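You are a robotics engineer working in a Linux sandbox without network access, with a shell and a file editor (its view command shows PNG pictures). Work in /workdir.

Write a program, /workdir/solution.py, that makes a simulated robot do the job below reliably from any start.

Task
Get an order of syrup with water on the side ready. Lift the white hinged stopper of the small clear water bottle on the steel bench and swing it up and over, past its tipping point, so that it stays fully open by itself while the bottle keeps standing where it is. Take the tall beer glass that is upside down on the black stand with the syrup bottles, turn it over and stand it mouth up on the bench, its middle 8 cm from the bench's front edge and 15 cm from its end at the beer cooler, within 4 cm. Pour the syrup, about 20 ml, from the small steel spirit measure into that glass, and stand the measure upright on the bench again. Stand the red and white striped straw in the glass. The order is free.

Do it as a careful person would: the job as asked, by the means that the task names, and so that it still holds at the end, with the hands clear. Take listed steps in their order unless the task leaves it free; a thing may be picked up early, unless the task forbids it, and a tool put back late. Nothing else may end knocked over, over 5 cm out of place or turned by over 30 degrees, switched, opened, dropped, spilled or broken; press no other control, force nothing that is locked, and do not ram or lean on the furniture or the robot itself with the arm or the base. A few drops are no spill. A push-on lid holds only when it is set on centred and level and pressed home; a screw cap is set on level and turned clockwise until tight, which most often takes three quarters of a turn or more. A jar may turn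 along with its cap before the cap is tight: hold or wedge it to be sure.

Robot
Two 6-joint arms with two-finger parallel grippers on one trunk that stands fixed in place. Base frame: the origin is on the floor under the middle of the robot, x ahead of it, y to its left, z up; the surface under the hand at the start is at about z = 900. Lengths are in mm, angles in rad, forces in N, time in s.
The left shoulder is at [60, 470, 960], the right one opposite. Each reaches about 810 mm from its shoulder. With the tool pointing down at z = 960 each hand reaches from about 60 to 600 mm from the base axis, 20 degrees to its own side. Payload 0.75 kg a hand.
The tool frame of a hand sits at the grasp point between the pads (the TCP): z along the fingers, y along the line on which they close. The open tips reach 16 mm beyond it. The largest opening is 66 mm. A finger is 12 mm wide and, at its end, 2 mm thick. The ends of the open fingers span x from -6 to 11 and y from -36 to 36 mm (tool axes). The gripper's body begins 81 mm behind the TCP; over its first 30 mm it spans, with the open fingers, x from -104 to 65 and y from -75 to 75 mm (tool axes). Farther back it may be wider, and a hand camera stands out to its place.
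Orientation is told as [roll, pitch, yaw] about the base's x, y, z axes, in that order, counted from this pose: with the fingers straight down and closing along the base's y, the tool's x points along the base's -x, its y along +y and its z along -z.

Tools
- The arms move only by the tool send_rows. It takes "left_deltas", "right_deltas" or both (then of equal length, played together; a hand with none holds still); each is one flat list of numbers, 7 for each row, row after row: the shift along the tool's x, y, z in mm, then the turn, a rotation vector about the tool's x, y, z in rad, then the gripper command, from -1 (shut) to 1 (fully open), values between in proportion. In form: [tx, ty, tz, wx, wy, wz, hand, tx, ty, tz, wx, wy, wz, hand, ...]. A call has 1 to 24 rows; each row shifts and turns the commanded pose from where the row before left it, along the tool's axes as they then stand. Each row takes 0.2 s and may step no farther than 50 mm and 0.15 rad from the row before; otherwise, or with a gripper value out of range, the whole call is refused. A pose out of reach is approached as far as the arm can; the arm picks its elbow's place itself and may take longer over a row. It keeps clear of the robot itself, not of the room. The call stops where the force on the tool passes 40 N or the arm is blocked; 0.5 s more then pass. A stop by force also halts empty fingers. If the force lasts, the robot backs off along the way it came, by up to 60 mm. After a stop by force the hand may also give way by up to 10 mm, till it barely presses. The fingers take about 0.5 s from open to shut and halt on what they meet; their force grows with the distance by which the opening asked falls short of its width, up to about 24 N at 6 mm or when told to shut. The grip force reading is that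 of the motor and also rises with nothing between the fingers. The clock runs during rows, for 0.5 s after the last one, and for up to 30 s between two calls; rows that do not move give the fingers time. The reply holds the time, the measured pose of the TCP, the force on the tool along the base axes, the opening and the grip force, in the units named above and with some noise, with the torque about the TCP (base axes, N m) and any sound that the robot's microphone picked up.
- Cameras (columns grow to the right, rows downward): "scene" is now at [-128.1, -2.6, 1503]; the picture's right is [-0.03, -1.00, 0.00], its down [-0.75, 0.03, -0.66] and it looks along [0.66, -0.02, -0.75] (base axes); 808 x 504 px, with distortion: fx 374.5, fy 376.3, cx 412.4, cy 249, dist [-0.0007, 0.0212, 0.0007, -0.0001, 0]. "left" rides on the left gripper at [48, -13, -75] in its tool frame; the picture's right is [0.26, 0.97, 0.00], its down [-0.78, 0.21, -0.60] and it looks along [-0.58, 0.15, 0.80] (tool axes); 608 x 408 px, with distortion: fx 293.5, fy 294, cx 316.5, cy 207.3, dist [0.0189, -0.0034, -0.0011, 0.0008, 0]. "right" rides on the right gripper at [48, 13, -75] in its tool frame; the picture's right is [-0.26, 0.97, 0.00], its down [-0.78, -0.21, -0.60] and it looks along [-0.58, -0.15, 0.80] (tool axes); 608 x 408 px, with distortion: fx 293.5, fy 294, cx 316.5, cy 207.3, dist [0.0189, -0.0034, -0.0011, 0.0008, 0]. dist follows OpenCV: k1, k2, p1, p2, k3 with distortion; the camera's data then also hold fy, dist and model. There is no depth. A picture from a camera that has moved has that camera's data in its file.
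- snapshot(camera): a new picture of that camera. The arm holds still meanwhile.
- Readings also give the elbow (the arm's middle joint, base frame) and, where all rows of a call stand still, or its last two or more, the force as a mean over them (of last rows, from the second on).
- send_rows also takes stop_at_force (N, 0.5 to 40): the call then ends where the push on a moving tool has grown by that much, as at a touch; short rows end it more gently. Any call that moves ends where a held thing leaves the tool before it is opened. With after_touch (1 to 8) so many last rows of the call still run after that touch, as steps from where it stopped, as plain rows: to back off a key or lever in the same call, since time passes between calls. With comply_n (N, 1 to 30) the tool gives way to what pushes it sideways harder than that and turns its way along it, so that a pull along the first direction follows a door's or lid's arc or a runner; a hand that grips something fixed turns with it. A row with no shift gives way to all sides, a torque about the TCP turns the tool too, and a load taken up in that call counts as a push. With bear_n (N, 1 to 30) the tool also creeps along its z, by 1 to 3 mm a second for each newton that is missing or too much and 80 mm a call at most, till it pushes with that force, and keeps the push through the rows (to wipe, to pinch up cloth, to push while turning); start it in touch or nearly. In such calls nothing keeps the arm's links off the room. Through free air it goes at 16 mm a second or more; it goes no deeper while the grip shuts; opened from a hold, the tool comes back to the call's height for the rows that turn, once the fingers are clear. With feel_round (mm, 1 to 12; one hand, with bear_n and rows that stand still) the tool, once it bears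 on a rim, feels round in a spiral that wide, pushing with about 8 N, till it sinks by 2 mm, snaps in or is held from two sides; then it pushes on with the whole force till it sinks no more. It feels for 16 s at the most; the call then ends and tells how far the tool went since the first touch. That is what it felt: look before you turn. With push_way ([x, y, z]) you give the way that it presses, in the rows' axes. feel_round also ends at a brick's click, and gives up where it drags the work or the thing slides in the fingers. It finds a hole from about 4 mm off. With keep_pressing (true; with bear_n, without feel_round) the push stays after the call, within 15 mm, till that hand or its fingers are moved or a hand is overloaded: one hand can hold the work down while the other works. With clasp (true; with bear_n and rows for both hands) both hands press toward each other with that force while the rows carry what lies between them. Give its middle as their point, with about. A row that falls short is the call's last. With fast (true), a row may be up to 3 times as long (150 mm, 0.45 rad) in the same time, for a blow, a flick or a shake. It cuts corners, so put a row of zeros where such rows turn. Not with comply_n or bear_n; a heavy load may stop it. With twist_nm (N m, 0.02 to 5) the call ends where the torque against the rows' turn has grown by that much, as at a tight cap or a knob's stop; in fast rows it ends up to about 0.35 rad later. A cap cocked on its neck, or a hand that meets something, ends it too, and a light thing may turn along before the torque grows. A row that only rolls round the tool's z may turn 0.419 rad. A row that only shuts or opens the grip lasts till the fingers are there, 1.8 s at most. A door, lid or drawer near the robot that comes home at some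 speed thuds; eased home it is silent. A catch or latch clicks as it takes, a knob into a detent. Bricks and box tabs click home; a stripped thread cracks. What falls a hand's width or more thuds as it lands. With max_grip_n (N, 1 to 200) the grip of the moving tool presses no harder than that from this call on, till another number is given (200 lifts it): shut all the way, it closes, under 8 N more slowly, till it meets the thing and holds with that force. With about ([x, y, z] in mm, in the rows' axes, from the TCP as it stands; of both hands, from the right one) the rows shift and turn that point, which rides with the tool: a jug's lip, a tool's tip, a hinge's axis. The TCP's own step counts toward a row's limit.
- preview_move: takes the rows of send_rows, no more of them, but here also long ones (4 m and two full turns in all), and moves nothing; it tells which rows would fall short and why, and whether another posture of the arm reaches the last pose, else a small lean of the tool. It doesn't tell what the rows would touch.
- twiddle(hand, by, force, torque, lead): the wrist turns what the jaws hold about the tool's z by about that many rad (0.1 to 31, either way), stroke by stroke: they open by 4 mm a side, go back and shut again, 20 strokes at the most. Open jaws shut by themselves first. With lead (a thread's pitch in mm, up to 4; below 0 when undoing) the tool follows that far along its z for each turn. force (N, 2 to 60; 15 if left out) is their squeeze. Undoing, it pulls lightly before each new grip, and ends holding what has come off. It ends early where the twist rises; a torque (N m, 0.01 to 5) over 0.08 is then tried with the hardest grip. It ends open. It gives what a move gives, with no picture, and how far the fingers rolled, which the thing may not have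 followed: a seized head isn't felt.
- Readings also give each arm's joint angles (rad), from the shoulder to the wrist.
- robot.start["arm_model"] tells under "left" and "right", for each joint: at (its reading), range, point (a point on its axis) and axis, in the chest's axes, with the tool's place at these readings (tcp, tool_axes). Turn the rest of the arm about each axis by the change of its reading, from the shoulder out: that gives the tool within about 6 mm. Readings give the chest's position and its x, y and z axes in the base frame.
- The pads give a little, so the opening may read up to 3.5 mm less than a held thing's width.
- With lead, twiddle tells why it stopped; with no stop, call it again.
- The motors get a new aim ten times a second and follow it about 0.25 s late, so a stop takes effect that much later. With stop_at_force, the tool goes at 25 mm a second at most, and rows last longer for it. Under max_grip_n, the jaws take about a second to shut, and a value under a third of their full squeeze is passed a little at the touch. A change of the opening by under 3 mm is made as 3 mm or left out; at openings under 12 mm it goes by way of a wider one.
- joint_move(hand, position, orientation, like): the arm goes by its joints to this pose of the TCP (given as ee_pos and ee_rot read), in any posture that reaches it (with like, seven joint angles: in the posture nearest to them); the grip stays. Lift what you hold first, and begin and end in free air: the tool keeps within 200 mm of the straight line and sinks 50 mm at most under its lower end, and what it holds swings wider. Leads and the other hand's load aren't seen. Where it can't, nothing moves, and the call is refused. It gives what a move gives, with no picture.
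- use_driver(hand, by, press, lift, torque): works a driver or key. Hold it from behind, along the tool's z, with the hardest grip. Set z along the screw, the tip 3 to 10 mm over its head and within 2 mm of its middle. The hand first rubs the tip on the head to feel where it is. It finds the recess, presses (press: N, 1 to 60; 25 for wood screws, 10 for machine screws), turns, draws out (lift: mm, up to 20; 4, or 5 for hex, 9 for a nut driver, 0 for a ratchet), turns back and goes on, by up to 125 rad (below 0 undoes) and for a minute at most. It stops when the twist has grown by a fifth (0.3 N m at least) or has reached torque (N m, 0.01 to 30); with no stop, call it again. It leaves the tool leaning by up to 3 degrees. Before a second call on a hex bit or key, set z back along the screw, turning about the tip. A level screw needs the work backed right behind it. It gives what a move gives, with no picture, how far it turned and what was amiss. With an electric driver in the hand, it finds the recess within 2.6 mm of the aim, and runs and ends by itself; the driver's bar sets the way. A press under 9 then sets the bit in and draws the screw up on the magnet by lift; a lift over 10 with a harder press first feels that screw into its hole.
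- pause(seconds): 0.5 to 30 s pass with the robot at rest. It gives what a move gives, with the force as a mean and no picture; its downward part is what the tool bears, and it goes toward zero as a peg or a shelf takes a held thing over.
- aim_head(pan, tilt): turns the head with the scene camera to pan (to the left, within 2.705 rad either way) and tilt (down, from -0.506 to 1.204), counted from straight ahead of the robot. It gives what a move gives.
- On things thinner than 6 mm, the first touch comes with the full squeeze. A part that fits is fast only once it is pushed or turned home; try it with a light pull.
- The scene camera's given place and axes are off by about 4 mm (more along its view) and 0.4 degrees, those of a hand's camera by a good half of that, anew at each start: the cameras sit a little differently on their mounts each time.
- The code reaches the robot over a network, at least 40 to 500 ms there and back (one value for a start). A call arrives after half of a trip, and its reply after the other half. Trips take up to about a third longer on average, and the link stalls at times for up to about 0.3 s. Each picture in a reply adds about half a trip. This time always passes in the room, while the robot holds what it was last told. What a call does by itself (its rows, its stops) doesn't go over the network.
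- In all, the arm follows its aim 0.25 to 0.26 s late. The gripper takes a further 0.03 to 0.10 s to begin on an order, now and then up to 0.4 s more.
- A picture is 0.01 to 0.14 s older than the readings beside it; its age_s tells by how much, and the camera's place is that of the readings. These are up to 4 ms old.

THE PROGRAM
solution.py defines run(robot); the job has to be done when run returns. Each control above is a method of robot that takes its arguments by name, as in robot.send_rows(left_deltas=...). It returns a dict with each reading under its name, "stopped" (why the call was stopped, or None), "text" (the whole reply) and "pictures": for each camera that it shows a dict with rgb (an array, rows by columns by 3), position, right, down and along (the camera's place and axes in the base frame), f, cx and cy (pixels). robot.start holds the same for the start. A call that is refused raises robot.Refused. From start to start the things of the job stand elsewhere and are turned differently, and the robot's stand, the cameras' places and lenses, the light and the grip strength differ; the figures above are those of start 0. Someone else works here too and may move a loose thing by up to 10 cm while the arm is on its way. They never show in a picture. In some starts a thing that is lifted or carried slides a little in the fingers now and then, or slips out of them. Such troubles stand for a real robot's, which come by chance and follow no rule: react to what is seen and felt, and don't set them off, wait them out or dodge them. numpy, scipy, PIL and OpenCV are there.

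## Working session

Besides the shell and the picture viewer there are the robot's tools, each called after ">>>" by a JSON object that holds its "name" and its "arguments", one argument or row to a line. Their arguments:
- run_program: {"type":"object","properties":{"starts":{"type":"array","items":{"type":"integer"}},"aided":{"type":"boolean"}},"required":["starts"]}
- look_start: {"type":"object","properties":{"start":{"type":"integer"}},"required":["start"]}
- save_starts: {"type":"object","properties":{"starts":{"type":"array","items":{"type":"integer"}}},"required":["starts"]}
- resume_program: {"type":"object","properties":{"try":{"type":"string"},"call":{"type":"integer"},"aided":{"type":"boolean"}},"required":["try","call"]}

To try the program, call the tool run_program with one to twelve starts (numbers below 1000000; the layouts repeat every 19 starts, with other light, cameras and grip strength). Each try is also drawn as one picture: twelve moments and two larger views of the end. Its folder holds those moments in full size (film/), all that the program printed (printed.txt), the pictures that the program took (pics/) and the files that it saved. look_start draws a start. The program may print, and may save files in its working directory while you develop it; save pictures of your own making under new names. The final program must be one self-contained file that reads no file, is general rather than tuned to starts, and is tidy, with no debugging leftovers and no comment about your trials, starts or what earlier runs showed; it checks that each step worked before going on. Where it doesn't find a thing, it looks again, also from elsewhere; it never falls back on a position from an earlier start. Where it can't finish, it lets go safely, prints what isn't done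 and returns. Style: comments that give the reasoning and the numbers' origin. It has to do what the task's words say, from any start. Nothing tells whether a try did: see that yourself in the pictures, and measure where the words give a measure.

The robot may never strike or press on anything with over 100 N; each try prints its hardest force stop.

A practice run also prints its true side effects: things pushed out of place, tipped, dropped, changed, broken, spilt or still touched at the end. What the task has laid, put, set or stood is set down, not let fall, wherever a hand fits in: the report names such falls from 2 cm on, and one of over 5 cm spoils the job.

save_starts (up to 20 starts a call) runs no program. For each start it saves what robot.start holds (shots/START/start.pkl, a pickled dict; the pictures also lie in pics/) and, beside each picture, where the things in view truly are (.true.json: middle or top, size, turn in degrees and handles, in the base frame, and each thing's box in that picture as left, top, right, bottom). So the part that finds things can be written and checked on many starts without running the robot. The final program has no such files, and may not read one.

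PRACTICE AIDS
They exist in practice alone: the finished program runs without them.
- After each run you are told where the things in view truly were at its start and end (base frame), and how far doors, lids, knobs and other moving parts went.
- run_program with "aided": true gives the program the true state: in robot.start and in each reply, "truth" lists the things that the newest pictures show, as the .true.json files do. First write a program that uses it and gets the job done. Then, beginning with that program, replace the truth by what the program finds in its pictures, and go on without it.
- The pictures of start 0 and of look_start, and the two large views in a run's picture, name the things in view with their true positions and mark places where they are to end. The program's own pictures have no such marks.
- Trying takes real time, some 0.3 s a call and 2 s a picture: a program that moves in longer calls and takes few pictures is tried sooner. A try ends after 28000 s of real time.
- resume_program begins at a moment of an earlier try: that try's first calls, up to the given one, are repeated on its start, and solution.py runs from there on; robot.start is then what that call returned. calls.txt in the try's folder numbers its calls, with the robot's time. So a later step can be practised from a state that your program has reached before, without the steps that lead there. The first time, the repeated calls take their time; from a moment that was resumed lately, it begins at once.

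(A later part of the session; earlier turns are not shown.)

```bash
cd /workdir/dev; cat parts/a_base.py parts/b_arm.py
```

```text
"""Gets an order of syrup with water on the side ready (lengths in mm, base frame)."""
import copy
import warnings

import cv2
import numpy as np
from scipy.ndimage import map_coordinates, maximum_filter
from scipy.optimize import least_squares, minimize
from scipy.spatial.transform import Rotation

TOP = 900.0                                # height of the bench and of the black stand
EX, EY, UP = np.eye(3)
FINGERS_DOWN = np.diag([-1.0, 1.0, -1.0])  # the tool's axes at roll = pitch = yaw = 0
FULL_GAP = 66.0


class Trouble(Exception):
    """A step can't go on as planned."""


def unit(v):
    return v / np.linalg.norm(v, axis=-1, keepdims=True)


def cross(a, b):
    """Cross products along the last axis; several times faster than numpy's for short lists."""
    return a[..., [1, 2, 0]] * b[..., [2, 0, 1]] - a[..., [2, 0, 1]] * b[..., [1, 2, 0]]


def turn(vector):
    """Rotation matrix of a rotation vector."""
    return cv2.Rodrigues(np.array(vector, float))[0]


def turn_of(matrix):
    return Rotation.from_matrix(matrix).as_rotvec()


def squared(matrix):
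    """The rotation nearest to a matrix of rounded axes."""
    u, _, vt = np.linalg.svd(matrix)
    return u @ vt


def heading(yaw):
    return np.array([np.cos(np.radians(yaw)), np.sin(np.radians(yaw)), 0.0])


def aim(yaw, down, roll=0.0):
    """Tool axes for fingers that point toward yaw and so far down (degrees).

    At roll 0 the jaws close level and the hand's camera is underneath; at 180 it is on top.
    """
    yaw, down, roll = np.radians([yaw, down - 90.0, roll])
    return turn(yaw * UP) @ turn(down * EY) @ FINGERS_DOWN @ turn(roll * UP)


def angle_between(a, b):
    return np.degrees(np.arccos(np.clip(unit(a) @ unit(b), -1.0, 1.0)))


class View:
    """A picture with its camera. The calibration keeps place and axes up to date."""

    def __init__(self, name, picture):
        self.name, self.rgb = name, np.asarray(picture["rgb"])
        self.told_place = np.array(picture["position"], float)
        self.told_axes = squared(np.array([picture[k] for k in ("right", "down", "along")], float).T)
        self.place, self.axes = self.told_place, self.told_axes
        self.focal = np.array([picture["f"], picture.get("fy", picture["f"])], float)
        self.centre = np.array([picture["cx"], picture["cy"]], float)
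        self.dist = np.array(picture.get("dist", np.zeros(5)), float)
        # On a log scale, contrasts don't depend on the brightness of the light.
        self.grey = np.log(cv2.cvtColor(self.rgb, cv2.COLOR_RGB2GRAY).astype(np.float32) + 10)
        self.free = np.ones(self.grey.shape, np.uint8)  # 0 where the robot hides the room
        self.free[:3] = self.free[-3:] = self.free[:, :3] = self.free[:, -3:] = 0
        self.joints = None

    def pixels(self, points):
        local = (np.asarray(points, float) - self.place) @ self.axes
        depth = np.maximum(local[..., 2], 1e-3)
        x, y = np.clip(local[..., 0] / depth, -2, 2), np.clip(local[..., 1] / depth, -2, 2)
        k1, k2, p1, p2, k3 = self.dist
        r = x * x + y * y
        gain = 1 + r * (k1 + r * (k2 + r * k3))
        return np.stack([x * gain + 2 * p1 * x * y + p2 * (r + 2 * x * x),
                         y * gain + 2 * p2 * x * y + p1 * (r + 2 * y * y)], -1) * self.focal + self.centre

    def rays(self, pixels):
        plain = (np.asarray(pixels, float) - self.centre) / self.focal
        xy = cv2.undistortPoints(plain.reshape(-1, 1, 2), np.eye(3), self.dist)[:, 0]
        return unit(np.c_[xy, np.ones(len(xy))]) @ self.axes.T

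    def sample(self, image, points):
        """Values of an image of this view at a grid of points in the room."""
        uv = self.pixels(points).astype(np.float32)
        return cv2.remap(image, uv[..., 0], uv[..., 1], cv2.INTER_LINEAR)

    def hide(self, points, margin=4):
        """Marks the outline of a convex part of the robot as hiding the room."""
        points = points[(points - self.place) @ self.axes[:, 2] > 3]
        if len(points) >= 3:
            hull = cv2.convexHull(np.rint(self.pixels(points)).astype(np.int32))
            cv2.fillConvexPoly(self.free, hull, 0)
            cv2.polylines(self.free, [hull], True, 0, 2 * margin + 1)


def at_height(place, rays, z):
    """Where rays from a place meet the level z."""
    return place + rays * ((z - place[2]) / rays[..., 2])[..., None]


def level_grid(x0, x1, y0, y1, step, z=TOP):
    x, y = np.meshgrid(np.arange(x0, x1, step), np.arange(y0, y1, step), indexing="ij")
    return np.stack([x, y, np.full(x.shape, z)], -1)


# --- The arm -------------------------------------------------------------------------------

REAL_JOINTS = [0, 1, 3, 4, 5, 6]  # the third of the seven readings is a dummy
# From commanded against read joint angles: friction makes a joint trail by PLAY on either side
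# of where gravity leaves it (SAG). Each is a fixed part and a part per metre of the hand's lever.
PLAY = np.array([[3.0, 2.0, 8.0, 3.0, 4.0, 4.0], [0, 37, 0, 0, 0, 0]]) / 1000
SAG = np.array([[0.0, -6.0, 6.0, 0.0, 0.0, 0.0], [0, 57, 0, 52, 27, 0]]) / 1000
# The hand's shape in tool axes, from the task's figures and from pictures of one hand taken by
# the other. A finger is a V frame, given as sections (z, x from, x to, inner y, outer y).
FINGER = [(16, -4, 10, 0, 3), (0, -10, 15, 1, 8), (-20, -19, 23, 2, 14),
          (-40, -27, 30, 3, 21), (-60, -30, 31, 3, 24)]
HAND_BLOCKS = [((-31, 31), (-75, 75), (-97, -66)),       # rail
               ((31, 65), (-28, 28), (-92, -64)),        # camera
               ((-110, -62), (-23, 23), (-138, -92)),    # bracket opposite the camera
               ((-62, 26), (-22, 22), (-138, -100))]     # motor


def block_points(block):
    """Points no more than 22 mm apart on the faces of a box."""
    sides = [np.linspace(a, b, int(np.ceil((b - a) / 22)) + 1) for a, b in block]
    points = np.stack(np.meshgrid(*sides), -1).reshape(-1, 3)
    return points[np.isin(points, np.ravel(block)).any(1)]


def finger_points(gap, side):
    return np.array([[x, side * (gap / 2 + y), z] for z, *s in FINGER for x in s[:2] for y in s[2:]], float)


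HAND_POINTS = np.vstack([block_points(block) for block in HAND_BLOCKS])


def levers(tcp, tool, points, axes):
    """The lever in metres about each joint of the hand's weight, which lies 100 behind the TCP."""
    return cross(tcp - 100 * tool[:, 2] - points, axes)[:, 2] / 1000


class Arm:
    """One arm. Its joints and poses are the true ones: the readings, corrected by errors.

    errors holds the six joints' offsets, the foot's shift (x, y, z) and lean (about x, y), and
    how far the second to fifth joint flex for each metre of the hand's lever.
    """

    def __init__(self, robot, side):
        self.robot, self.side = robot, side
        model, chest = robot.start["arm_model"][side], np.array(robot.start["chest position"])
        self.model_at, self.limits, points, axes = (
            np.array(model[key], float)[REAL_JOINTS] for key in ("at", "range", "point", "axis"))
        self.model_points, self.model_axes = points + chest, unit(axes)
        self.model_tcp, self.model_tool = model["tcp"] + chest, squared(np.array(model["tool_axes"]).T)
        view = View(side, robot.start["pictures"][side])
        self.mount_place = self.model_tool.T @ (view.place - self.model_tcp)
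        self.mount_axes = self.model_tool.T @ view.axes
        self.errors = np.zeros(15)
        self.way, self.bias = np.zeros(6), np.zeros((2, 6))  # each joint's last direction; see follow
        self.command, self.grip = self.model_at.copy(), 1.0
        self.load = np.zeros((0, 4))  # balls (centre in tool axes, radius) that fill what is held
        self.read(robot.start)
        self.ideal = copy.copy(self)  # the arm as its controller takes it to be

    def read(self, reply):
        self.reading = np.array(reply[self.side + "_joint angles"], float)[REAL_JOINTS]
        self.gap = reply[self.side + "_finger_gap"]

    @property
    def offset(self):
        return self.errors[:6]

    @property
    def joints(self):
        return self.reading + self.offset

    def chain(self, joints, errors=None):
        """The TCP, the tool's axes, and each joint's point and axis."""
        rotation, shift, points, axes = np.eye(3), np.zeros(3), np.empty((6, 3)), np.empty((6, 3))
        for i, angle in enumerate(joints - self.model_at):
            points[i], axes[i] = rotation @ self.model_points[i] + shift, rotation @ self.model_axes[i]
            rotation = rotation @ turn(self.model_axes[i] * angle)
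            shift = points[i] - rotation @ self.model_points[i]
        errors = self.errors if errors is None else errors
        tcp, tool = rotation @ self.model_tcp + shift, rotation @ self.model_tool
        spins = axes * (np.r_[0, errors[11:], 0] * levers(tcp, tool, points, axes))[:, None]
        spins[0] = errors[9], errors[10], 0
        return tcp + errors[6:9] + cross(spins, tcp - points).sum(0), turn(spins.sum(0)) @ tool, points, axes

    def pose(self, joints=None):
        return self.chain(self.joints if joints is None else joints)[:2]

    def solve(self, place, tool, near):
        """The joints for a pose, in the posture of near; None if it is out of reach."""
        joints = np.array(near, float)
        for _ in range(30):
            tcp, now, points, axes = self.chain(joints)
            error = np.r_[(place - tcp) / 300, turn_of(tool @ now.T)]  # 300 mm count as 1 rad
            if np.abs(error).max() < 1e-4:
                return joints
            jacobian = np.r_[cross(axes, tcp - points).T / 300, axes.T]
            step = jacobian.T @ np.linalg.solve(jacobian @ jacobian.T + 1e-5 * np.eye(6), error)
            joints += step * min(1.0, 0.6 / np.abs(step).max())
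        return None

    def within_limits(self, joints, margin=0.04):
        motor = joints - self.offset
        return bool(np.all((motor > self.limits[:, 0] + margin) & (motor < self.limits[:, 1] - margin)))

    def postures(self, place, tool):
        """The joints for a pose with the elbow up, for either bend of the wrist."""
        wrist = place - 200 * tool[:, 2] - self.model_points[1]  # the wrist is 200 behind the TCP
        if np.linalg.norm(wrist) > 595:  # upper arm 306 and forearm 300, not quite straight
            return []
        waist = np.arctan2(wrist[1], wrist[0]) * self.model_axes[0, 2]
        joints = self.solve(place, tool, [waist, 0.0, 1.6, 0.5, 0.8, 0.0])
        if joints is None or joints[2] < 0.1:
            return []
        both = [(j + np.pi) % (2 * np.pi) - np.pi
                for j in (joints, joints * [1, 1, 1, 1, -1, 1] + [0, 0, 0, np.pi, 0, np.pi])]
        both = [self.solve(place, tool, j) for j in both]
        return [j for j in both if j is not None and self.within_limits(j)]

    def track(self, poses, near):
        """The joints along poses; None where one is out of reach or the wrist would flip."""
        path = []
        for place, tool in poses:
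            joints = self.solve(place, tool, near)
            if joints is None or not self.within_limits(joints) or abs(joints[4]) < 0.12 \
                    or joints[4] * near[4] < 0 or joints[2] < 0.35:
                return None
            path.append(joints)
            near = joints
        return path

    def balls(self, joints, gap, load=None, fingers=True):
        """Points with radii that outline the arm, its hand and its load."""
        tcp, tool, points, _ = self.chain(joints)
        hand = np.vstack([HAND_POINTS] + [finger_points(gap, side) for side in (-1, 1) if fingers])
        local = np.vstack([np.c_[hand, np.zeros(len(hand))], [[0, 0, -150, 36], [0, 0, -190, 40]],
                           self.load if load is None else load])
        shoulder, elbow, wrist = points[1], points[2], points[4]
        share = np.linspace(0, 1, 9)[:, None]
        links = np.vstack([np.c_[wrist + (elbow - wrist) * share, [40] * 4 + [30] * 5],
                           np.c_[elbow + (shoulder - elbow) * share[:6], [38] * 6]])
        return np.vstack([np.c_[tcp + local[:, :3] @ tool.T, local[:, 3]], links])

    def _rows(self, commands):
        """Rows that lead the command through these motor angles, cut to the length allowed."""
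        rows, (place, tool) = [], self.ideal.pose(self.command)
        for command in commands:
            goal, goal_tool = self.ideal.pose(command)
            spin = turn_of(tool.T @ goal_tool)
            count = int(max(np.linalg.norm(goal - place) / 48, np.linalg.norm(spin) / 0.145)) + 1
            shift = (goal - place) / count
            for _ in range(count):
                rows.append([*(tool.T @ shift), *(spin / count), self.grip])
                tool = tool @ turn(spin / count)
            place, tool, self.command = goal, goal_tool, command
        return np.array(rows)

    def _command_for(self, joints):
        """The motor angles to ask for, so that the arm comes to rest at these joints."""
        factors = np.array([np.ones(6), levers(*self.chain(joints))])
        sag, play = (SAG * factors).sum(0), (PLAY * np.abs(factors)).sum(0)
        bias = (self.bias[0] * (1 - self.way) + self.bias[1] * (1 + self.way)) / 2
        return joints - self.offset - sag - bias + play * self.way

    def _send(self, rows, **options):
        for first in range(0, len(rows), 24):
            reply = self.robot.send_rows(
                **{self.side + "_deltas": rows[first:first + 24].ravel().tolist()}, **options)
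            self.read(reply)
            if reply["stopped"]:
                self.jump(self.joints)
                raise Trouble(f"the {self.side} arm was stopped: {reply['stopped']}")

    def jump(self, joints):
        """A move by the joints. Rows are relative; this also tells where the command now stands."""
        self.way = np.zeros(6)
        command = self._command_for(joints)
        place, tool = self.ideal.pose(command)
        with warnings.catch_warnings():
            warnings.simplefilter("ignore")  # a level hand has no unique angles; any will do
            angles = Rotation.from_matrix(tool @ FINGERS_DOWN).as_euler("xyz")
        reply = self.robot.joint_move(hand=self.side, position=place.tolist(), orientation=angles.tolist(),
                                      like=np.insert(command, 2, 0.0).tolist())
        self.read(reply)
        self.command = command
        if reply["stopped"] or np.abs(self.joints - joints).max() > 0.5:
            self.command = self._command_for(self.joints)
            raise Trouble(f"the {self.side} arm didn't reach its posture: {reply['stopped']}")

    def follow(self, path, learn=1.0):
        """Plays joint vectors, one a row, with friction and sag fed forward.

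        What a joint still lacks at the end is learnt as a bias for its direction, and half of
        it for the other. Nothing must be learnt where the hand may bear on something.
        """
        commands, before, start = [], self.joints, self.reading
        for joints in path:
            self.way = np.clip(self.way + (joints - before) / 0.002, -1, 1)
            commands.append(self._command_for(joints))
            before = joints
        self._send(self._rows(commands))
        lack = np.clip(self.joints - path[-1], -0.03, 0.03)
        lack *= learn * ((np.abs(self.reading - start) > 0.004) | (np.abs(lack) > 0.0025))
        self.bias += lack * (0.75 + 0.25 * np.array([-self.way, self.way]))

    def line(self, place, tool=None, speed=100.0, spin=0.5, learn=1.0):
        """Goes straight to a pose, easing in and out; speeds are peaks, per second."""
        start = self.pose()
        path = self.track(eased(start, (place, start[1] if tool is None else tool), speed, spin), self.joints)
        if path is None:
            raise Trouble(f"the {self.side} arm has no straight way to {np.round(place)}")
        self.follow(path, learn)

    def go(self, place, tool=None, speed=100.0, spin=0.5, within=1.5):
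        """A straight move, then small ones until the hand is within so many mm."""
        tool = self.pose()[1] if tool is None else tool
        for _ in range(5):
            self.line(place, tool, speed, spin)
            tcp, now = self.pose()
            if np.linalg.norm(tcp - place) < within and np.linalg.norm(turn_of(now.T @ tool)) < 0.01 * within:
                return
            speed, spin = min(speed, 30.0), min(spin, 0.2)

    def swing(self, goal):
        """Goes straight in joint space."""
        start = self.joints
        count = int(np.max(np.abs(goal - start) / [0.07, 0.07, 0.09, 0.12, 0.1, 0.14]) * 1.5) + 2
        path = [start + (goal - start) * share for share in ease(count)]
        if min(abs(joints[4]) for joints in [start] + path) > 0.25:
            return self.follow(path, 0.4)  # at speed, much of what is lacking is chance
        # With the wrist nearly straight, tool poses don't tell the posture: go by the joints,
        # in short legs so that the way stays the one that was checked.
        legs = int(np.max(np.abs(goal - start) / [0.6, 0.6, 0.6, 1.3, 0.9, 1.8])) + 1
        for leg in range(1, legs + 1):
            joints = start + (goal - start) * leg / legs
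            if abs(joints[4]) < 0.12:
                joints[4] = np.copysign(0.12, goal[4])
            self.jump(joints)

    def set_gap(self, gap, force=200.0, wait=1):
        """Opens or shuts the fingers; returns the opening that they came to."""
        self.grip = float(np.clip(2 * gap / FULL_GAP - 1, -1, 1))
        self._send(np.array([[0.0] * 6 + [self.grip]] * wait), max_grip_n=force)
        return self.gap

    def rest(self, seconds=0.5):
        self.read(self.robot.pause(seconds=seconds))


def ease(count):
    share = np.arange(1, count + 1) / count
    return share * share * (3 - 2 * share)


def between(start, goal, shares):
    spin = turn_of(goal[1] @ start[1].T)
    return [(start[0] + (goal[0] - start[0]) * share, turn(spin * share) @ start[1]) for share in shares]


def eased(start, goal, speed, spin):
    """Poses 0.2 s apart from start to goal. The easing peaks at 1.5 times the mean speed."""
    seconds = 1.5 * max(np.linalg.norm(goal[0] - start[0]) / speed,
                        np.linalg.norm(turn_of(goal[1] @ start[1].T)) / spin)
    return between(start, goal, ease(max(2, int(np.ceil(seconds / 0.2)))))
```

```bash
cd /workdir/dev; cat parts/c_calib.py parts/d_find.py
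```

```text
# --- Calibration ---------------------------------------------------------------------------

CELL = 1.5  # mm a pixel in the views of the bench from above


def scratches(view, grid, reach, corner):
    """The fine texture of the bench as seen from above, and where it can be seen."""
    seen = (view.sample(view.free, grid) > 0) & (np.linalg.norm(grid - view.place, axis=-1) < reach)
    seen &= (grid[..., 0] > corner[0] + 6) & (grid[..., 1] < corner[1] - 2)  # the gleam of the edges wanders
    seen = cv2.erode(seen.astype(np.uint8), np.ones((7, 7), np.uint8))
    grey = view.sample(view.grey, grid)
    # Scratches are 2 mm wide and 2 % brighter than the steel; stronger edges mustn't outweigh them.
    fine = cv2.GaussianBlur(grey, (0, 0), 1.0) - cv2.GaussianBlur(grey, (0, 0), 3.5)
    return np.tanh(fine / 0.02) * seen, seen


class Calibration:
    """Finds the joints' offsets and the cameras' mounts by matching the bench's scratches.

    The readings are off by degrees, but by constant joint offsets. A scratch that the scene
    camera and a hand's camera both see must lie at one place on the bench, and a few pictures
    from unlike postures then fix all offsets and mounts to about a millimetre.
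    """

    # Expected size of each unknown, from the task's figures: the scene camera's shift and turn,
    # then for each arm its errors and its camera's shift and turn.
    ARM_SPREAD = np.r_[[0.012] * 3, [0.06] * 3, [1.5] * 3, [0.006] * 2, [0.012, 0.02, 0.06, 0.06]]
    SPREAD = np.r_[4, 4, 10, [0.007] * 3, np.tile(np.r_[ARM_SPREAD, 2, 2, 5, [0.004] * 3], 2)]

    def __init__(self, arms, scene, corner):
        self.arms, self.scene, self.corner = arms, scene, corner
        self.values, self.matches = np.zeros(len(self.SPREAD)), []

    def share(self, name, values):
        return values[6:27] if name == "left" else values[27:]

    def camera(self, view, values):
        if view.name == "scene":
            return view.told_place + view.told_axes @ values[:3], view.told_axes @ turn(values[3:6])
        arm, own = self.arms[view.name], self.share(view.name, values)
        tcp, tool = arm.chain(view.joints + own[:6], own[:15])[:2]
        return tcp + tool @ (arm.mount_place + arm.mount_axes @ own[15:18]), tool @ arm.mount_axes @ turn(own[18:])

    def correct(self, view):
        view.place, view.axes = self.camera(view, self.values)
        return view

    def _compare(self, view, grid, reference, search, half=16):
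        """For patches of 5 cm, their likeness to the scene picture at each shift."""
        # Beyond three camera heights the bench is seen at too flat an angle.
        texture, seen = scratches(view, grid, 3.2 * (view.place[2] - TOP), self.corner)
        points, likeness, edge = [], [], half + search
        for i in range(edge, grid.shape[0] - edge, half):
            for j in range(edge, grid.shape[1] - edge, half):
                if reference[i, j] != 0 and seen[i - half:i + half + 1, j - half:j + half + 1].mean() > 0.75:
                    points.append(grid[i, j])
                    likeness.append(cv2.matchTemplate(
                        reference[i - edge:i + edge + 1, j - edge:j + edge + 1],
                        texture[i - half:i + half + 1, j - half:j + half + 1], cv2.TM_CCOEFF_NORMED))
        return np.array(points), np.array(likeness)

    def _coarse_turn(self, view, grid, reference, search=40):
        """The turn of the camera, up to 8 degrees about each axis, that most patches agree on."""
        points, likeness = self._compare(view, grid, reference, search)
        if len(points) < 12:
            return None
        likeness = np.maximum(maximum_filter(likeness, (1, 5, 5)), 0) ** 2
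        pick = np.linspace(0, len(points) - 1, min(len(points), 120)).astype(int)
        steps = np.radians(np.arange(-8.4, 8.5, 0.7))
        turns = np.stack(np.meshgrid(steps, steps, steps), -1).reshape(-1, 3)
        rays = np.einsum("tij,pj->tpi", Rotation.from_rotvec(turns).as_matrix(), points[pick] - view.place)
        cells = np.rint((at_height(view.place, rays, TOP) - points[pick])[..., :2] / CELL).astype(int) + search
        inside = ((cells >= 0) & (cells <= 2 * search)).all(-1)
        cells = np.clip(cells, 0, 2 * search)
        return turns[np.argmax((likeness[pick, cells[..., 0], cells[..., 1]] * inside).sum(1))]

    def _peaks(self, view, grid, reference, search):
        """Rays of the view, the scene picture's points that they match, and each match's weights."""
        rays, targets, weights = [], [], []
        for point, likeness in zip(*self._compare(view, grid, reference, search)):
            i, j = np.unravel_index(likeness.argmax(), likeness.shape)
            if likeness[i, j] < 0.4 or min(i, j) == 0 or max(i, j) == 2 * search:
                continue
            m = likeness[i - 1:i + 2, j - 1:j + 2]
            mixed = (m[0, 2] + m[2, 0] - m[0, 0] - m[2, 2]) / 4
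            bend = np.array([[2 * m[1, 1] - m[0, 1] - m[2, 1], mixed], [mixed, 2 * m[1, 1] - m[1, 0] - m[1, 2]]])
            sharpness, directions = np.linalg.eigh(bend)  # a lone scratch tells nothing along itself
            if sharpness[0] > 0.005:
                fine = np.clip(np.linalg.solve(bend, [m[2, 1] - m[0, 1], m[1, 2] - m[1, 0]]) / 2, -1, 1)
                rays.append(view.axes.T @ (point - view.place))
                targets.append(point + np.r_[(np.array([i, j]) - search + fine) * CELL, 0])
                weights.append((directions * np.sqrt(sharpness / 0.15)).T * m[1, 1])
        return np.array(rays), np.array(targets), np.array(weights)

    @staticmethod
    def _misses(place, axes, rays, targets, weights):
        return np.einsum("pij,pj->pi", weights, (at_height(place, rays @ axes.T, TOP) - targets)[:, :2])

    def add(self, view):
        """Takes a hand's picture into the calibration, if it shows enough of the bench."""
        x, y = self.corner[:2]
        grid = level_grid(x - 80, x + 560, y - 1150, y + 80, CELL)
        reference = scratches(self.scene, grid, 1300, self.corner)[0]
        trial = copy.copy(self.correct(view))
        if self.count(view.name) < 3:
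            coarse = self._coarse_turn(trial, grid, reference)
            if coarse is None:
                return False
            trial.axes = turn(coarse) @ trial.axes
        for search in (8, 4, 3):
            rays, targets, weights = self._peaks(trial, grid, reference, search)
            if len(rays) < 12:
                return False
            fit = least_squares(  # matches are good to 0.4 mm; the camera's place is known to 15
                lambda v: np.r_[self._misses(trial.place + v[3:], turn(v[:3]) @ trial.axes, rays, targets,
                                             weights).ravel() / 0.4, (trial.place + v[3:] - view.place) / 15],
                np.zeros(6), loss="cauchy", x_scale=[0.01] * 3 + [3.0] * 3)
            trial.place, trial.axes = trial.place + fit.x[3:], turn(fit.x[:3]) @ trial.axes
        good = np.linalg.norm(self._misses(trial.place, trial.axes, rays, targets, weights), axis=1) < 0.8
        if good.sum() < max(12, 0.5 * len(good)):
            return False
        scene_rays = (targets[good] - self.scene.place) @ self.scene.axes
        self.matches.append((view, rays[good], scene_rays, weights[good]))
        self._adjust()
        return True

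    def count(self, name):
        return sum(view.name == name for view, *_ in self.matches)

    def _adjust(self):
        def residuals(values):
            place, axes = self.camera(self.scene, values)
            parts = [values / self.SPREAD]
            for view, rays, scene_rays, weights in self.matches:
                targets = at_height(place, scene_rays @ axes.T, TOP)
                misses = self._misses(*self.camera(view, values), rays, targets, weights).ravel()
                # A picture's matches share their errors, so it counts as 20 of them at most.
                # The soft limit at 1 mm keeps a falsely matched picture from winning.
                parts.append(misses / (1 + misses ** 2) ** 0.25 / 0.4 / np.sqrt(max(1, len(rays) / 20)))
            return np.concatenate(parts)

        self.values = least_squares(residuals, self.values, x_scale=self.SPREAD, max_nfev=15, ftol=1e-4).x
        self.correct(self.scene)
        for name, arm in self.arms.items():
            arm.errors = self.share(name, self.values)[:15].copy()


# --- Finding things ------------------------------------------------------------------------

def strong_peaks(values):
    return np.flatnonzero((values >= 0.4 * values.max()) & (values == maximum_filter(values, 15)))


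def find_corner(scene):
    """The bench's front corner at the cooler, from its two edges as seen from above."""
    grid = level_grid(120, 800, -500, 560, 1.0)
    xs, ys = grid[:, 0, 0], grid[0, :, 1]
    grey = cv2.GaussianBlur(scene.sample(scene.grey, grid), (0, 0), 1.5)
    # Coming from the right, the end is the first long step from light steel to dark. Medians
    # along an edge ignore whatever stands on it or crosses it.
    step = np.median(-np.gradient(grey, axis=1)[(xs > 380) & (xs < 650)], axis=0) * (ys > 50)
    end = strong_peaks(step)[0]
    # The front edge gleams. The drawers' edges below it run the same way, but seem nearer.
    profile = np.median(grey[:, max(0, end - 420):end - 10], axis=1)
    ridge = (2 * profile - np.roll(profile, 6) - np.roll(profile, -6)) * ((xs > 130) & (xs < 520))
    front = strong_peaks(ridge)[-1]
    if step[end] < 0.02 or ridge[front] < 0.06:
        return None
    return np.array([xs[front], ys[end], TOP])
```

```bash
cd /workdir/dev; cat parts/e_room.py parts/e_room_eyes.py parts/f_job.py; cat logger.py t1.py t2.py build.py
```

```text
# --- Keeping clear -------------------------------------------------------------------------

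# Space that the arms stay out of, as (x range, y range, z range) from the bench's front corner
# at the cooler, measured in pictures.
FURNITURE = {
    "bench": ((0, 720), (-1500, 0), (-900, 0)),
    "stand": ((228, 720), (82, 580), (-900, 0)),
    "hoses": ((-60, 230), (130, 580), (-900, -36)),
    "cooler": ((252, 720), (206, 580), (0, 900)),
    "drip tray": ((82, 255), (220, 490), (20, 78)),
    "tumbler on the tray": ((90, 182), (265, 357), (70, 175)),
    "taps": ((110, 255), (255, 480), (300, 600)),
    "syrup bottles": ((360, 720), (100, 185), (0, 322)),
    "card reader": ((280, 480), (-150, -55), (0, 62)),
    "tumblers": ((285, 385), (-465, -175), (0, 100)),
    "back row": ((400, 720), (-1500, -60), (0, 260)),
    "utensils": ((255, 400), (-1500, -480), (0, 35)),
}
SYRUP_BOTTLE = (356, 141, 39, 322)  # the nearest one: x, y, radius, height
TRUNK = ((-400, 170), (-700, 700), (0, 840))  # the robot's platform, in the base frame


class Room:
    """Boxes and upright cylinders that the arms keep clear of."""

    def __init__(self, corner):
        self.boxes = {name: np.array(box, float) + corner[:, None] for name, box in FURNITURE.items()}
        self.boxes["trunk"] = np.array(TRUNK, float)
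        self.posts = {"syrup bottle": (corner[:2] + SYRUP_BOTTLE[:2], *SYRUP_BOTTLE[2:])}

    def gaps(self, balls, skip=()):
        """Each obstacle's distance from the nearest of the balls."""
        centres, radii, gaps = balls[:, :3], balls[:, 3], {}
        for name, box in self.boxes.items():
            if name not in skip:
                gaps[name] = outside(np.maximum(box[:, 0] - centres, centres - box[:, 1]), radii)
        for name, (place, radius, height) in self.posts.items():
            if name not in skip:
                across = np.linalg.norm(centres[:, :2] - place[:2], axis=1) - radius
                gaps[name] = outside(np.c_[across, centres[:, 2] - TOP - height], radii)
        return gaps

    def clearance(self, arm, path, gap=FULL_GAP, skip=(), **options):
        return min(self.gaps(np.vstack([arm.balls(joints, gap, **options) for joints in path]), skip).values())

    def _is_free(self, arm, start, goal, need):
        count = int(np.max(np.abs(goal - start) / [0.04, 0.04, 0.05, 0.1, 0.08, 0.15])) + 2
        path = start + (goal - start) * np.linspace(0, 1, count)[:, None]
        return all(self.clearance(arm, path[first::4], arm.gap) >= need for first in range(min(4, count)))

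    def travel(self, arm, goal):
        """Takes the arm to these joints, by way of one or two other postures if it has to."""
        start, dice = arm.joints, np.random.default_rng(0)
        # 30 mm covers the arm's trailing at speed, where the ends of the way leave that much.
        need = min(30.0, 0.85 * self.clearance(arm, [start, goal], arm.gap) - 1)
        ways = [[goal]]
        for spread in np.linspace(0.1, 1.0, 500):
            detour = np.array([0, -0.5, -0.3, 0, 0, 0]) * spread  # back and up is where the room is free
            shares = [[0.5], [0.0], [1.0], [0.0, 1.0], [0.2, 0.8]][dice.integers(5)]
            ways.append([start + (goal - start) * share + detour
                         + spread * dice.normal(0, [0.3, 0.3, 0.4, 0.5, 0.5, 0.4]) for share in shares] + [goal])
        for way in ways:
            if all(arm.within_limits(joints, 0.02) and abs(joints[0]) < 2 for joints in way) and all(
                    self._is_free(arm, a, b, need) for a, b in zip([start] + way, way)):
                for joints in way:
                    arm.swing(joints)
                return
        raise Trouble(f"the {arm.side} arm has no clear way")


def outside(excess, radii):
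    """The least signed distance of balls from a shape, given their excess along its axes."""
    return float(np.min(np.linalg.norm(np.maximum(excess, 0), axis=1) + np.minimum(excess.max(1), 0) - radii))



class Eyes:
    """Takes pictures, places their cameras and marks what the robot itself hides in them."""

    def __init__(self, robot, arms):
        self.robot, self.arms, self.calibration = robot, arms, None

    def take(self, name):
        view = View(name, self.robot.snapshot(camera=name)["pictures"][name])
        if name != "scene":
            # The arm may have crept since its last reading; the picture's own data are newer.
            arm, tool = self.arms[name], view.told_axes @ self.arms[name].mount_axes.T
            view.joints = arm.ideal.solve(view.told_place - tool @ arm.mount_place, tool, arm.reading)
            if view.joints is not None:
                arm.reading = view.joints
            view.joints = arm.reading
        if self.calibration:
            self.calibration.correct(view)
        for arm in self.arms.values():
            tcp, tool, joints, _ = arm.chain(arm.joints)
            for side in (-1, 1):
                view.hide(tcp + finger_points(arm.gap, side) @ tool.T)
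            if arm.side != name:
                view.hide(tcp + HAND_POINTS @ tool.T, 10)
                cube = block_points([(-50, 50)] * 3)  # the links are up to 100 thick
                for a, b in zip([joints[1], joints[2], joints[4]], [joints[2], joints[4], tcp - 130 * tool[:, 2]]):
                    view.hide(np.vstack([a + cube, b + cube]))
        return view


# --- The job -------------------------------------------------------------------------------

# Poses for calibrating, as (place from the bench's corner, yaw, down, roll): they all show the
# bare front of the bench, and between them every joint swings by a radian or so.
SURVEY = {
    "left": [((-80, -20, 210), -70, 40, -75), ((130, -30, 260), -100, 40, -105), ((100, -110, 200), -100, 40, -15),
             ((0, -150, 220), -50, 75, 60), ((-10, -120, 230), -20, 80, 0), ((-70, -180, 230), -40, 20, 165)],
    "right": [((20, -730, 170), 40, 30, -135), ((130, -560, 260), 100, 20, 105), ((60, -520, 200), 30, 85, 0),
              ((-20, -460, 220), -20, 50, 0), ((-60, -420, 170), 40, 40, -75)],
}


class Job:
    def __init__(self, robot):
        self.robot = robot
        self.arms = {side: Arm(robot, side) for side in ("left", "right")}
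        self.left, self.right = self.arms["left"], self.arms["right"]
        self.homes = {side: arm.joints for side, arm in self.arms.items()}
        self.eyes = Eyes(robot, self.arms)

    def survey(self):
        self.robot.aim_head(pan=0.1, tilt=0.8)
        scene = self.eyes.take("scene")
        self.corner = find_corner(scene)
        self.room = self.first_room()
        self.eyes.calibration = calibration = Calibration(self.arms, scene, self.corner)
        for side, arm in self.arms.items():
            arm.jump(arm.joints)
            for place, *angles in SURVEY[side]:
                postures = [j for j in arm.postures(self.corner + place, aim(*angles)) if j[4] > 0.3]
                if postures:
                    self.room.travel(arm, postures[0])
                    calibration.add(self.eyes.take(side))
        self.corner = find_corner(scene)
        self.room = self.first_room()

    def first_room(self):
        room, C = Room(self.corner), self.corner
        room.posts['bottle'] = (C[:2] + [190, -310], 45, 275); room.posts['glass'] = (C[:2] + [278, 161], 32, 160)
        room.posts['measure'] = (np.array(self.robot.T['spirit measure']['centre'][:2]), 23, 90)
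        return room

    def reach(self, arm, place, tool):
        postures = [j for j in arm.postures(place, tool) if abs(j[4]) > 0.2]
        if not postures:
            raise Trouble(f"the {arm.side} arm can't reach {np.round(place)}")
        self.room.travel(arm, min(postures, key=lambda j: np.abs(j - arm.joints).sum()))
# ---- development only: logs every call, saves and loads states ----
import pickle as _pk, time, sys
np.set_printoptions(precision=2, suppress=True, linewidth=200)
class _Log:
    def __init__(s, robot, calls=0):
        s._r = robot; s.Refused = robot.Refused; s.start = robot.start; s.tag = ''; s.calls = calls; s.T = {}; s.last = None
        s._add('start', {}, robot.start)
    def _add(s, name, kw, r):
        e = dict(name=name, kw=kw, tag=s.tag, r={k: v for k, v in r.items() if k != 'text' or name in ('preview_move',) or r.get('stopped')})
        if 'pictures' in r:
            e['r']['pictures'] = {c: {k: v for k, v in p.items() if k != 'rgb'} for c, p in r['pictures'].items()}
        for t in r.get('truth', []): s.T[t['name']] = t
        if 'left_force' in r: s.last = r
        with open('log.pkl', 'ab') as f: _pk.dump(e, f)
    def __getattr__(s, name):
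        def call(**kw):
            r = getattr(s._r, name)(**kw); s.calls += 1; s._add(name, kw, r); return r
        return call
class _P(_pk.Pickler):
    def persistent_id(s, o):
        if isinstance(o, type) and globals().get(o.__name__) is o and o.__module__ == __name__: return o.__name__
        if isinstance(o, _Log): return 'robot'
def _save(job):
    with open('state_%d.pkl' % job.robot.calls, 'wb') as f: _P(f).dump((job, job.robot.T))
    print('saved at call', job.robot.calls)
def _load(robot, path):
    class U(_pk.Unpickler):
        def persistent_load(s, name): return robot if name == 'robot' else globals()[name]
    job, T = U(open(path, 'rb')).load(); robot.T = {**T, **robot.T}
    return job
def run(robot):
    robot = _Log(robot)
    job = Job(robot); job.survey(); print(job.corner); _save(job)
    robot.tag = 'look'
    H = np.array(robot.T['swing stopper']['handles'][0])
    R = job.right
    for d, o in (((0, -70, -20), (90, 0, 180)), ((-60, -40, -15), (35, 0, 180)), ((-75, 0, -15), (0, 0, 180)), ((-50, -30, 45), (35, 40, 180))):
        try: job.reach(R, H + d, aim(*o)); job.eyes.take('right')
        except Trouble as e: print(e)
    job.room.travel(R, job.homes['right']); _save(job)
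    L = job.left
    G = np.array(robot.T['tall beer glass']['centre'])
    for d, o in (((-130, -70, 20), (28, 0, 180)),):
        try: job.reach(L, G + d, aim(*o)); job.eyes.take('left'); print(L.joints)
        except Trouble as e: print(e)
    _save(job)
def st(robot, arm):
    t = robot.T['swing stopper']; r = robot.last
    return f"now {t['now']} pivot {t['pivot']} axis {t['axis']} FR {np.array(r['right_force'])} FL {np.array(r['left_force'])} gap {r['right_finger_gap']} {r['left_finger_gap']}"
def run(robot):
    robot = _Log(robot, 47); job = _load(robot, '/workdir/runs/014_start0/state_47.pkl')
    R, L = job.right, job.left; robot.tag = 'look'
    P = np.array([451., -71.0, 1109])
    def pose(a):
        Q = turn(-EY * np.radians(a))
        tool = Q @ aim(90, 0, 180)
        return P + Q @ np.array([19, -6, 51.]), tool
    R.line(R.pose()[0] + [0, -50, 10]); R.set_gap(0)
    p, t = pose(-25); R.line(p + [0, -40, 0], t); R.line(p, t, 40)
    for a in (-15, -8, 0, 8, 16, 24, 40, 55):
        p, t = pose(a); R.line(p, t, 25, 0.4, learn=1.0 if a < 0 else 0.0)
        if a in (0, 55): job.eyes.take('right')
        print(a, R.pose()[0] - p, st(robot, R))
    L.set_gap(66, 200, 3); print(st(robot, R))
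    L.line(L.pose()[0] - 70 * L.pose()[1][:, 2], speed=50); print(st(robot, R)); _save(job)
    for a in (65, 75, 85, 95, 105, 115, 122, 129):
        p, t = pose(a); R.line(p, t, 25, 0.4, learn=0.5 if a < 110 else 0.0)
        if a in (85, 129): job.eyes.take('right')
        print(a, R.pose()[0] - p, st(robot, R))
        if robot.T['swing stopper']['now'] > 124.5 and a < 110: break
    p, t = pose(a - 15); R.line(p, t, 25, 0.4); print(st(robot, R))
    R.line(R.pose()[0] + [0, -70, 0], speed=50); job.eyes.take('right'); job.eyes.take('scene'); print(st(robot, R))
# usage: build.py [dev-tail.py]  -> writes /workdir/solution.py
import glob,sys
src=''.join(open(f).read() for f in sorted(glob.glob('/workdir/dev/parts/*.py')))
for f in sys.argv[1:]: src+='\n\n'+open(f).read()
open('/workdir/solution.py','w').write(src)
compile(src,'solution','exec'); print(len(src.splitlines()),'lines')
```

View /workdir/start0/pics/000_scene.png

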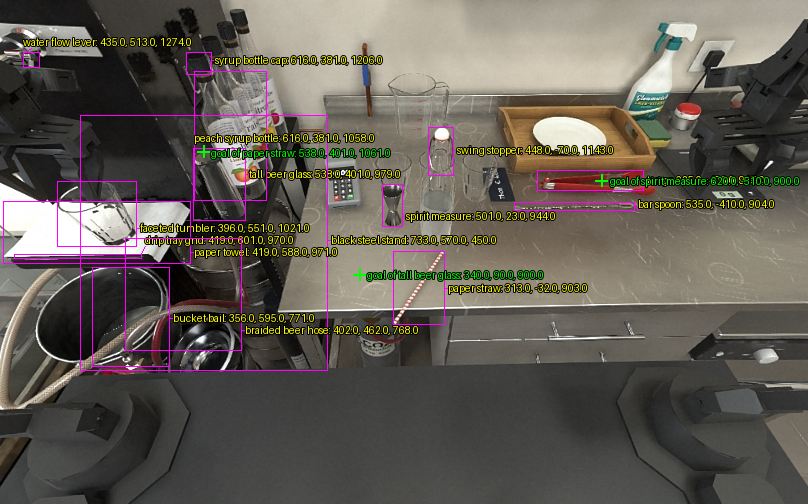

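```bash
cd /workdir/dev; cat off.py rp.py vp.py mont.py geo.py lg.py; ls ../runs/011_start0 ../runs/011_start0/pics; ls ../shots ../shots/0 ../shots/0/pics; cat ../shots/0/pics/000_scene.true.json | head -c 5000
```

```text
# offline harness
import glob,pickle,sys,time
src=''.join(open(f).read() for f in sorted(glob.glob('/workdir/dev/parts/*.py')))
exec(compile(src,'solution','exec'))
from geo import start,truth,loadpic,crop
from PIL import Image
np.set_printoptions(precision=2,suppress=True,linewidth=200)
class Fake:
    Refused=RuntimeError
    def __init__(s,i): s.start=start(i)
def corner_of(i):
    bx,by,_=truth(i%19)['steel work bench']['top']; return np.array([bx-360,by+750,900.])
# offline replay of a logged run: rebuilds arms, eyes, views
from off import *
import lg, os
class Rob:
    Refused=RuntimeError
class Replay:
    def __init__(s,run,calibrate=True,base=None):
        s.run=os.path.basename(sorted(glob.glob(f'/workdir/runs/{run}*'))[-1]); s.L=L=lg.load(s.run)
        files=sorted(glob.glob(f'/workdir/runs/{s.run}/pics/*.png'))
        s.files=files
        rob=Rob(); rob.start=dict(L[0]['r'])
        if base is None:
            for c in rob.start['pictures']: rob.start['pictures'][c]['rgb']=np.array(Image.open(f'/workdir/runs/{s.run}/pics/000_{c}.png').convert('RGB'))
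            s.arms={k:Arm(rob,k) for k in('left','right')}; s.eyes=Eyes(rob,s.arms)
        else:
            s.arms=base.arms; s.eyes=base.eyes; s.eyes.robot=rob
        shots=[f for f in files if not os.path.basename(f).startswith('000')]
        n=sum(e['name']=='snapshot' for e in L); shots=shots[len(shots)-n:]
        s.views=[]; k=0; s.truth={}
        for e in L:
            r=e['r']
            if 'left_joint angles' in r:
                for a in s.arms.values():
                    old=a.reading; a.read(r); a.wrench=np.r_[r[a.side+'_force'],r[a.side+'_torque']]
                    a.dirn=np.where(np.abs(a.reading-old)>0.005,np.sign(a.reading-old),getattr(a,'dirn',np.zeros(6)))
            for t in r.get('truth',[]): s.truth[t['name']]=t
            if e['name']=='snapshot':
                c=e['kw']['camera']; p=dict(r['pictures'][c]); p['rgb']=np.array(Image.open(shots[k]).convert('RGB'))
                rob.snapshot=lambda camera,p=p:{'pictures':{camera:p}}
                v=s.eyes.take(c); v.file=os.path.basename(shots[k]); v.tag=e['tag']; v.wrench=getattr(s.arms.get(c),'wrench',None); v.dirn=getattr(s.arms.get(c),'dirn',None); v.truth=dict(s.truth); v.gap=s.arms[c].gap if c!='scene' else None; k+=1; s.views.append(v)
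                if calibrate and c=='scene' and s.eyes.calibration is None:
                    s.eyes.calibration=Calibration(s.arms,v,find_corner(v))
                elif calibrate and c!='scene' and s.eyes.calibration and e['tag'] in('','cal'): s.eyes.calibration.add(v)
        s.cal=s.eyes.calibration
        if s.cal:
            for v in s.views: s.cal.correct(v)
def report(cal):
    for view,rays,sr,w in cal.matches:
        cal.correct(view); t=at_height(cal.scene.place,sr@cal.scene.axes.T,TOP)
        m=cal._misses(view.place,view.axes,rays,t,w)
        fit=least_squares(lambda v:cal._misses(view.place+v[3:],turn(v[:3])@view.axes,rays,t,w).ravel(),np.zeros(6),x_scale=[.01]*3+[3]*3)
        print(getattr(view,'file',''),len(rays),'rms %.2f free %.2f'%(np.sqrt((m**2).mean()),np.sqrt((fit.fun**2).mean())),'dpos',fit.x[3:],'drot',np.degrees(fit.x[:3]),view.joints)
def show(cal):
    v=cal.values*np.r_[1,1,1,57.3,57.3,57.3,np.tile([57.3]*6+[1]*3+[57.3]*6+[1]*3+[57.3]*3,2)]; print(v[:6]); print(v[6:27]); print(v[27:])
if __name__=='__main__':
    R=Replay(sys.argv[1]); report(R.cal); show(R.cal)
from rp import *
def vplane(v,c,half,z0,z1,res=0.2,gamma=0.8,step=10,img=None):
    d=unit(np.r_[c[:2]-v.place[:2],0]); r=np.array([d[1],-d[0],0])
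    s=np.arange(-half,half,res); z=np.arange(z1,z0,-res)
    g=np.r_[c[:2],0]+s[None,:,None]*r+z[:,None,None]*UP
    im=v.sample(v.rgb if img is None else img,g); im=(255*(im/255.)**gamma).astype(np.uint8)
    for zz in range(int(z0//step+1)*step,int(z1),step):
        y=int((z1-zz)/res); cv2.line(im,(0,y),(8,y),(255,255,0),1); cv2.putText(im,str(zz),(10,y+4),0,.35,(255,255,0),1)
    for ss in range(-int(half//10)*10,int(half),10):
        x=int((ss+half)/res); cv2.line(im,(x,0),(x,8 if ss else 20),(255,255,0),1)
    return im
import sys,glob,os
from PIL import Image, ImageDraw
import numpy as np
def mont(files,out,cols=3,w=608,gamma=0.7):
    ims=[]
    for f in files:
        im=Image.open(f).convert('RGB'); im=im.resize((w,int(im.size[1]*w/im.size[0])),Image.LANCZOS)
        im=Image.fromarray((255*(np.array(im)/255.)**gamma).astype(np.uint8)); ImageDraw.Draw(im).text((4,4),os.path.basename(f),fill=(255,255,0)); ims.append(im)
    h=max(i.size[1] for i in ims); W=Image.new('RGB',(cols*w,h*((len(ims)+cols-1)//cols)))
    for n,im in enumerate(ims): W.paste(im,((n%cols)*w,(n//cols)*h))
    W.save(out)
if __name__=='__main__':
    run,pat=sys.argv[1:3]; cols=int(sys.argv[3]) if len(sys.argv)>3 else 3; w=int(sys.argv[4]) if len(sys.argv)>4 else 608
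    fs=[]
    for p in pat.split(','): fs+=sorted(glob.glob(f'/workdir/runs/{run}*/pics/{p}.png'))
    print([os.path.basename(f) for f in fs]); mont(fs,'/workdir/pics/a.png',cols,w)
import numpy as np, cv2, pickle, json
from PIL import Image
def cam_R(p):
    R=np.array([p['right'],p['down'],p['along']],float).T
    u,s,vt=np.linalg.svd(R); return u@vt
def K(p): return np.array([[p['f'],0,p['cx']],[0,p.get('fy',p['f']),p['cy']],[0,0,1.]])
def proj(p,X):
    X=np.atleast_2d(np.asarray(X,float)); c=(X-np.asarray(p['position']))@cam_R(p)
    uv,_=cv2.projectPoints(c,np.zeros(3),np.zeros(3),K(p),np.asarray(p['dist'],float)); return uv[:,0]
def ray(p,uv):
    n=cv2.undistortPoints(np.asarray(uv,float).reshape(-1,1,2),K(p),np.asarray(p['dist'],float))[:,0]
    d=np.c_[n,np.ones(len(n))]@cam_R(p).T; return d/np.linalg.norm(d,axis=1)[:,None]
def onz(p,uv,z):
    d=ray(p,uv); o=np.asarray(p['position']); return o+d*((z-o[2])/d[:,2])[:,None]
def onx(p,uv,x):
    d=ray(p,uv); o=np.asarray(p['position']); return o+d*((x-o[0])/d[:,0])[:,None]
def ony(p,uv,y):
    d=ray(p,uv); o=np.asarray(p['position']); return o+d*((y-o[1])/d[:,1])[:,None]
def start(i): return pickle.load(open(f'/workdir/shots/{i}/start.pkl','rb'))
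def truth(i):
    T={}
    for c in ('scene','left','right'):
        for t in json.load(open(f'/workdir/shots/{i}/pics/000_{c}.true.json'))['things']: T.setdefault(t['name'],t)
    return T
def loadpic(path):
    p=json.load(open(path.replace('.png','.json'))); p['rgb']=np.array(Image.open(path).convert('RGB')); return p
def crop(rgb,box,s,out,gamma=1.0,grid=0):
    x0,y0,x1,y1=box
    im=cv2.resize(rgb[y0:y1,x0:x1],None,fx=s,fy=s,interpolation=cv2.INTER_CUBIC)
    im=(255*(im/255.)**gamma).astype(np.uint8)
    if grid:
        for x in range((x0//grid+1)*grid,x1,grid):
            X=int((x-x0+.5)*s); cv2.line(im,(X,0),(X,8),(255,255,0),1); cv2.putText(im,str(x),(X-10,20),0,.4,(255,255,0),1)
        for y in range((y0//grid+1)*grid,y1,grid):
            Y=int((y-y0+.5)*s); cv2.line(im,(0,Y),(8,Y),(255,255,0),1); cv2.putText(im,str(y),(10,Y+4),0,.4,(255,255,0),1)
    if out: Image.fromarray(im).save(out)
    return im
import pickle,glob,sys
import numpy as np
def load(run):
    L=[]
    with open(f'/workdir/runs/{run}/log.pkl','rb') as f:
        while True:
            try: L.append(pickle.load(f))
            except EOFError: return L
../runs/011_start0:
calls.txt
film
film.png
log.pkl
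pics
printed.txt
solution.py
state_28.pkl
state_51.pkl
state_55.pkl

../runs/011_start0/pics:
000_left.json
000_left.png
000_right.json
000_right.png
000_scene.json
000_scene.png
002_scene.json
002_scene.png
005_left.json
005_left.png
008_left.json
008_left.png
011_left.json
011_left.png
014_left.json
014_left.png
017_left.json
017_left.png
021_left.json
021_left.png
025_right.json
025_right.png
029_right.json
029_right.png
032_right.json
032_right.png
035_right.json
035_right.png
039_right.json
039_right.png
047_right.json
047_right.png
055_right.json
055_right.png
060_right.json
060_right.png
065_right.json
065_right.png
075_left.json
075_left.png
../shots:
0
1
10
11
12
13
14
15
16
17
18
2
3
4
5
6
7
8
9

../shots/0:
pics
start.pkl

../shots/0/pics:
000_left.json
000_left.png
000_left.true.json
000_right.json
000_right.png
000_right.true.json
000_scene.json
000_scene.png
000_scene.true.json
{"time_s": 0.0, "things": [{"name": "swing stopper", "centre": [448.0, -70.0, 1143.0], "handles": [[450.0, -70.0, 1156.0]], "moves": "turns", "axis": [0.0, -1.0, 0.0], "pivot": [450.0, -70.0, 1109.0], "now": 0.0, "shut_open": [0.0, 125.0], "box": [428, 127, 453, 175]}, {"name": "tall beer glass", "centre": [538.0, 401.0, 979.0], "size": [59.0, 59.0, 158.0], "yaw": 75.0, "tilt": 180, "foot_top_z": [900.0, 1058.0], "box": [193, 148, 245, 220]}, {"name": "steel work bench", "top": [620.0, -510.0, 900.0], "size": [1460.0, 680.0], "yaw": -90.0}, {"name": "spirit measure", "centre": [501.0, 23.0, 944.0], "size": [44.0, 42.0, 88.0], "yaw": -48.0, "tilt": 0, "foot_top_z": [900.0, 988.0], "box": [382, 184, 402, 226]}, {"name": "paper straw", "centre": [313.0, -32.0, 903.0], "size": [197.0, 6.0, 6.0], "yaw": -31.0, "tilt": 0, "foot_top_z": [900.0, 906.0], "box": [393, 251, 444, 324]}, {"name":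 "black steel stand", "centre": [733.0, 570.0, 450.0], "size": [480.0, 493.0, 900.0], "yaw": -90.0, "tilt": 0, "foot_top_z": [0.0, 900.0], "box": [80, 115, 327, 370]}, {"name": "water flow lever", "centre": [435.0, 513.0, 1274.0], "handles": [[425.0, 512.0, 1265.0]], "moves": "turns", "axis": [0.0, 1.0, 0.0], "pivot": [442.0, 519.0, 1279.0], "now": 80.0, "shut_open": [0.0, 90.0], "box": [23, 52, 39, 67]}, {"name": "faceted tumbler", "centre": [396.0, 551.0, 1021.0], "size": [83.0, 83.0, 98.0], "yaw": -80.0, "tilt": 0, "foot_top_z": [972.0, 1071.0], "box": [57, 181, 136, 246]}, {"name": "paper towel", "centre": [419.0, 588.0, 971.0], "corners": [[492.0, 462.0, 950.0], [492.0, 725.0, 974.0], [346.0, 725.0, 973.0], [346.0, 469.0, 947.0]], "top_z": 975.0, "own_corners": [[346.0, 725.0, 973.0], [346.0, 469.0, 947.0], [492.0, 462.0, 950.0], [492.0, 725.0, 974.0]], "lies_open": 0.96, "box": [3, 201, 190, 263]}, {"name": "drip tray grid", "centre": [419.0, 601.0, 970.0], "size": [228.0, 142.0, 4.0], "yaw": -90.0, "tilt": 0, "foot_top_z": [968.0, 972.0], "box": [14, 254, 141, 258]}, {"name": "syrup bottle cap", "centre": [616.0, 381.0, 1206.0], "size": [34.0, 33.0, 27.0], "yaw": -48.0, "tilt": 0, "foot_top_z": [1193.0, 1220.0], "box": [186, 52, 211, 74]}, {"name": "bar spoon", "centre": [535.0, -410.0, 904.0], "size": [290.0, 24.0, 7.0], "yaw": -90.0, "tilt": 0, "foot_top_z": [900.0, 907.0], "handles": [[535.0, -367.0, 903.0]], "box": [514, 202, 634, 210]}, {"name": "peach syrup bottle", "centre": [616.0, 381.0, 1058.0], "size": [77.0, 77.0, 316.0], "yaw": -48.0, "tilt": 0, "foot_top_z": [900.0, 1216.0], "box": [194, 71, 266, 200]}, {"name": "braided beer hose", "centre": [402.0, 462.0, 768.0], "corners": [[538.0, 451.0, 864.0], [250.0, 562.0, 797.0], [266.0, 511.0, 854.0], [538.0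, 451.0, 844.0]], "top_z": 866.0, "box": [125, 238, 241, 350]}, {"name": "tongs", "centre": [625.0, -486.0, 915.0], "size": [269.0, 45.0, 30.0], "yaw": -90.0, "tilt": 0, "foot_top_z": [900.0, 930.0], "handles": [[610.0, -454.0, 915.0]], "box": [537, 170, 643, 190]}, {"name": "bucket bail", "centre": [356.0, 595.0, 771.0], "handles": [[360.0, 550.0, 762.0]], "moves": "turns", "axis": [-0.98, -0.06, -0.17], "pivot": [349.0, 668.0, 785.0], "now": -0.0, "shut_open": [0.0, 170.0], "box": [92, 267, 169, 366]}]}
```

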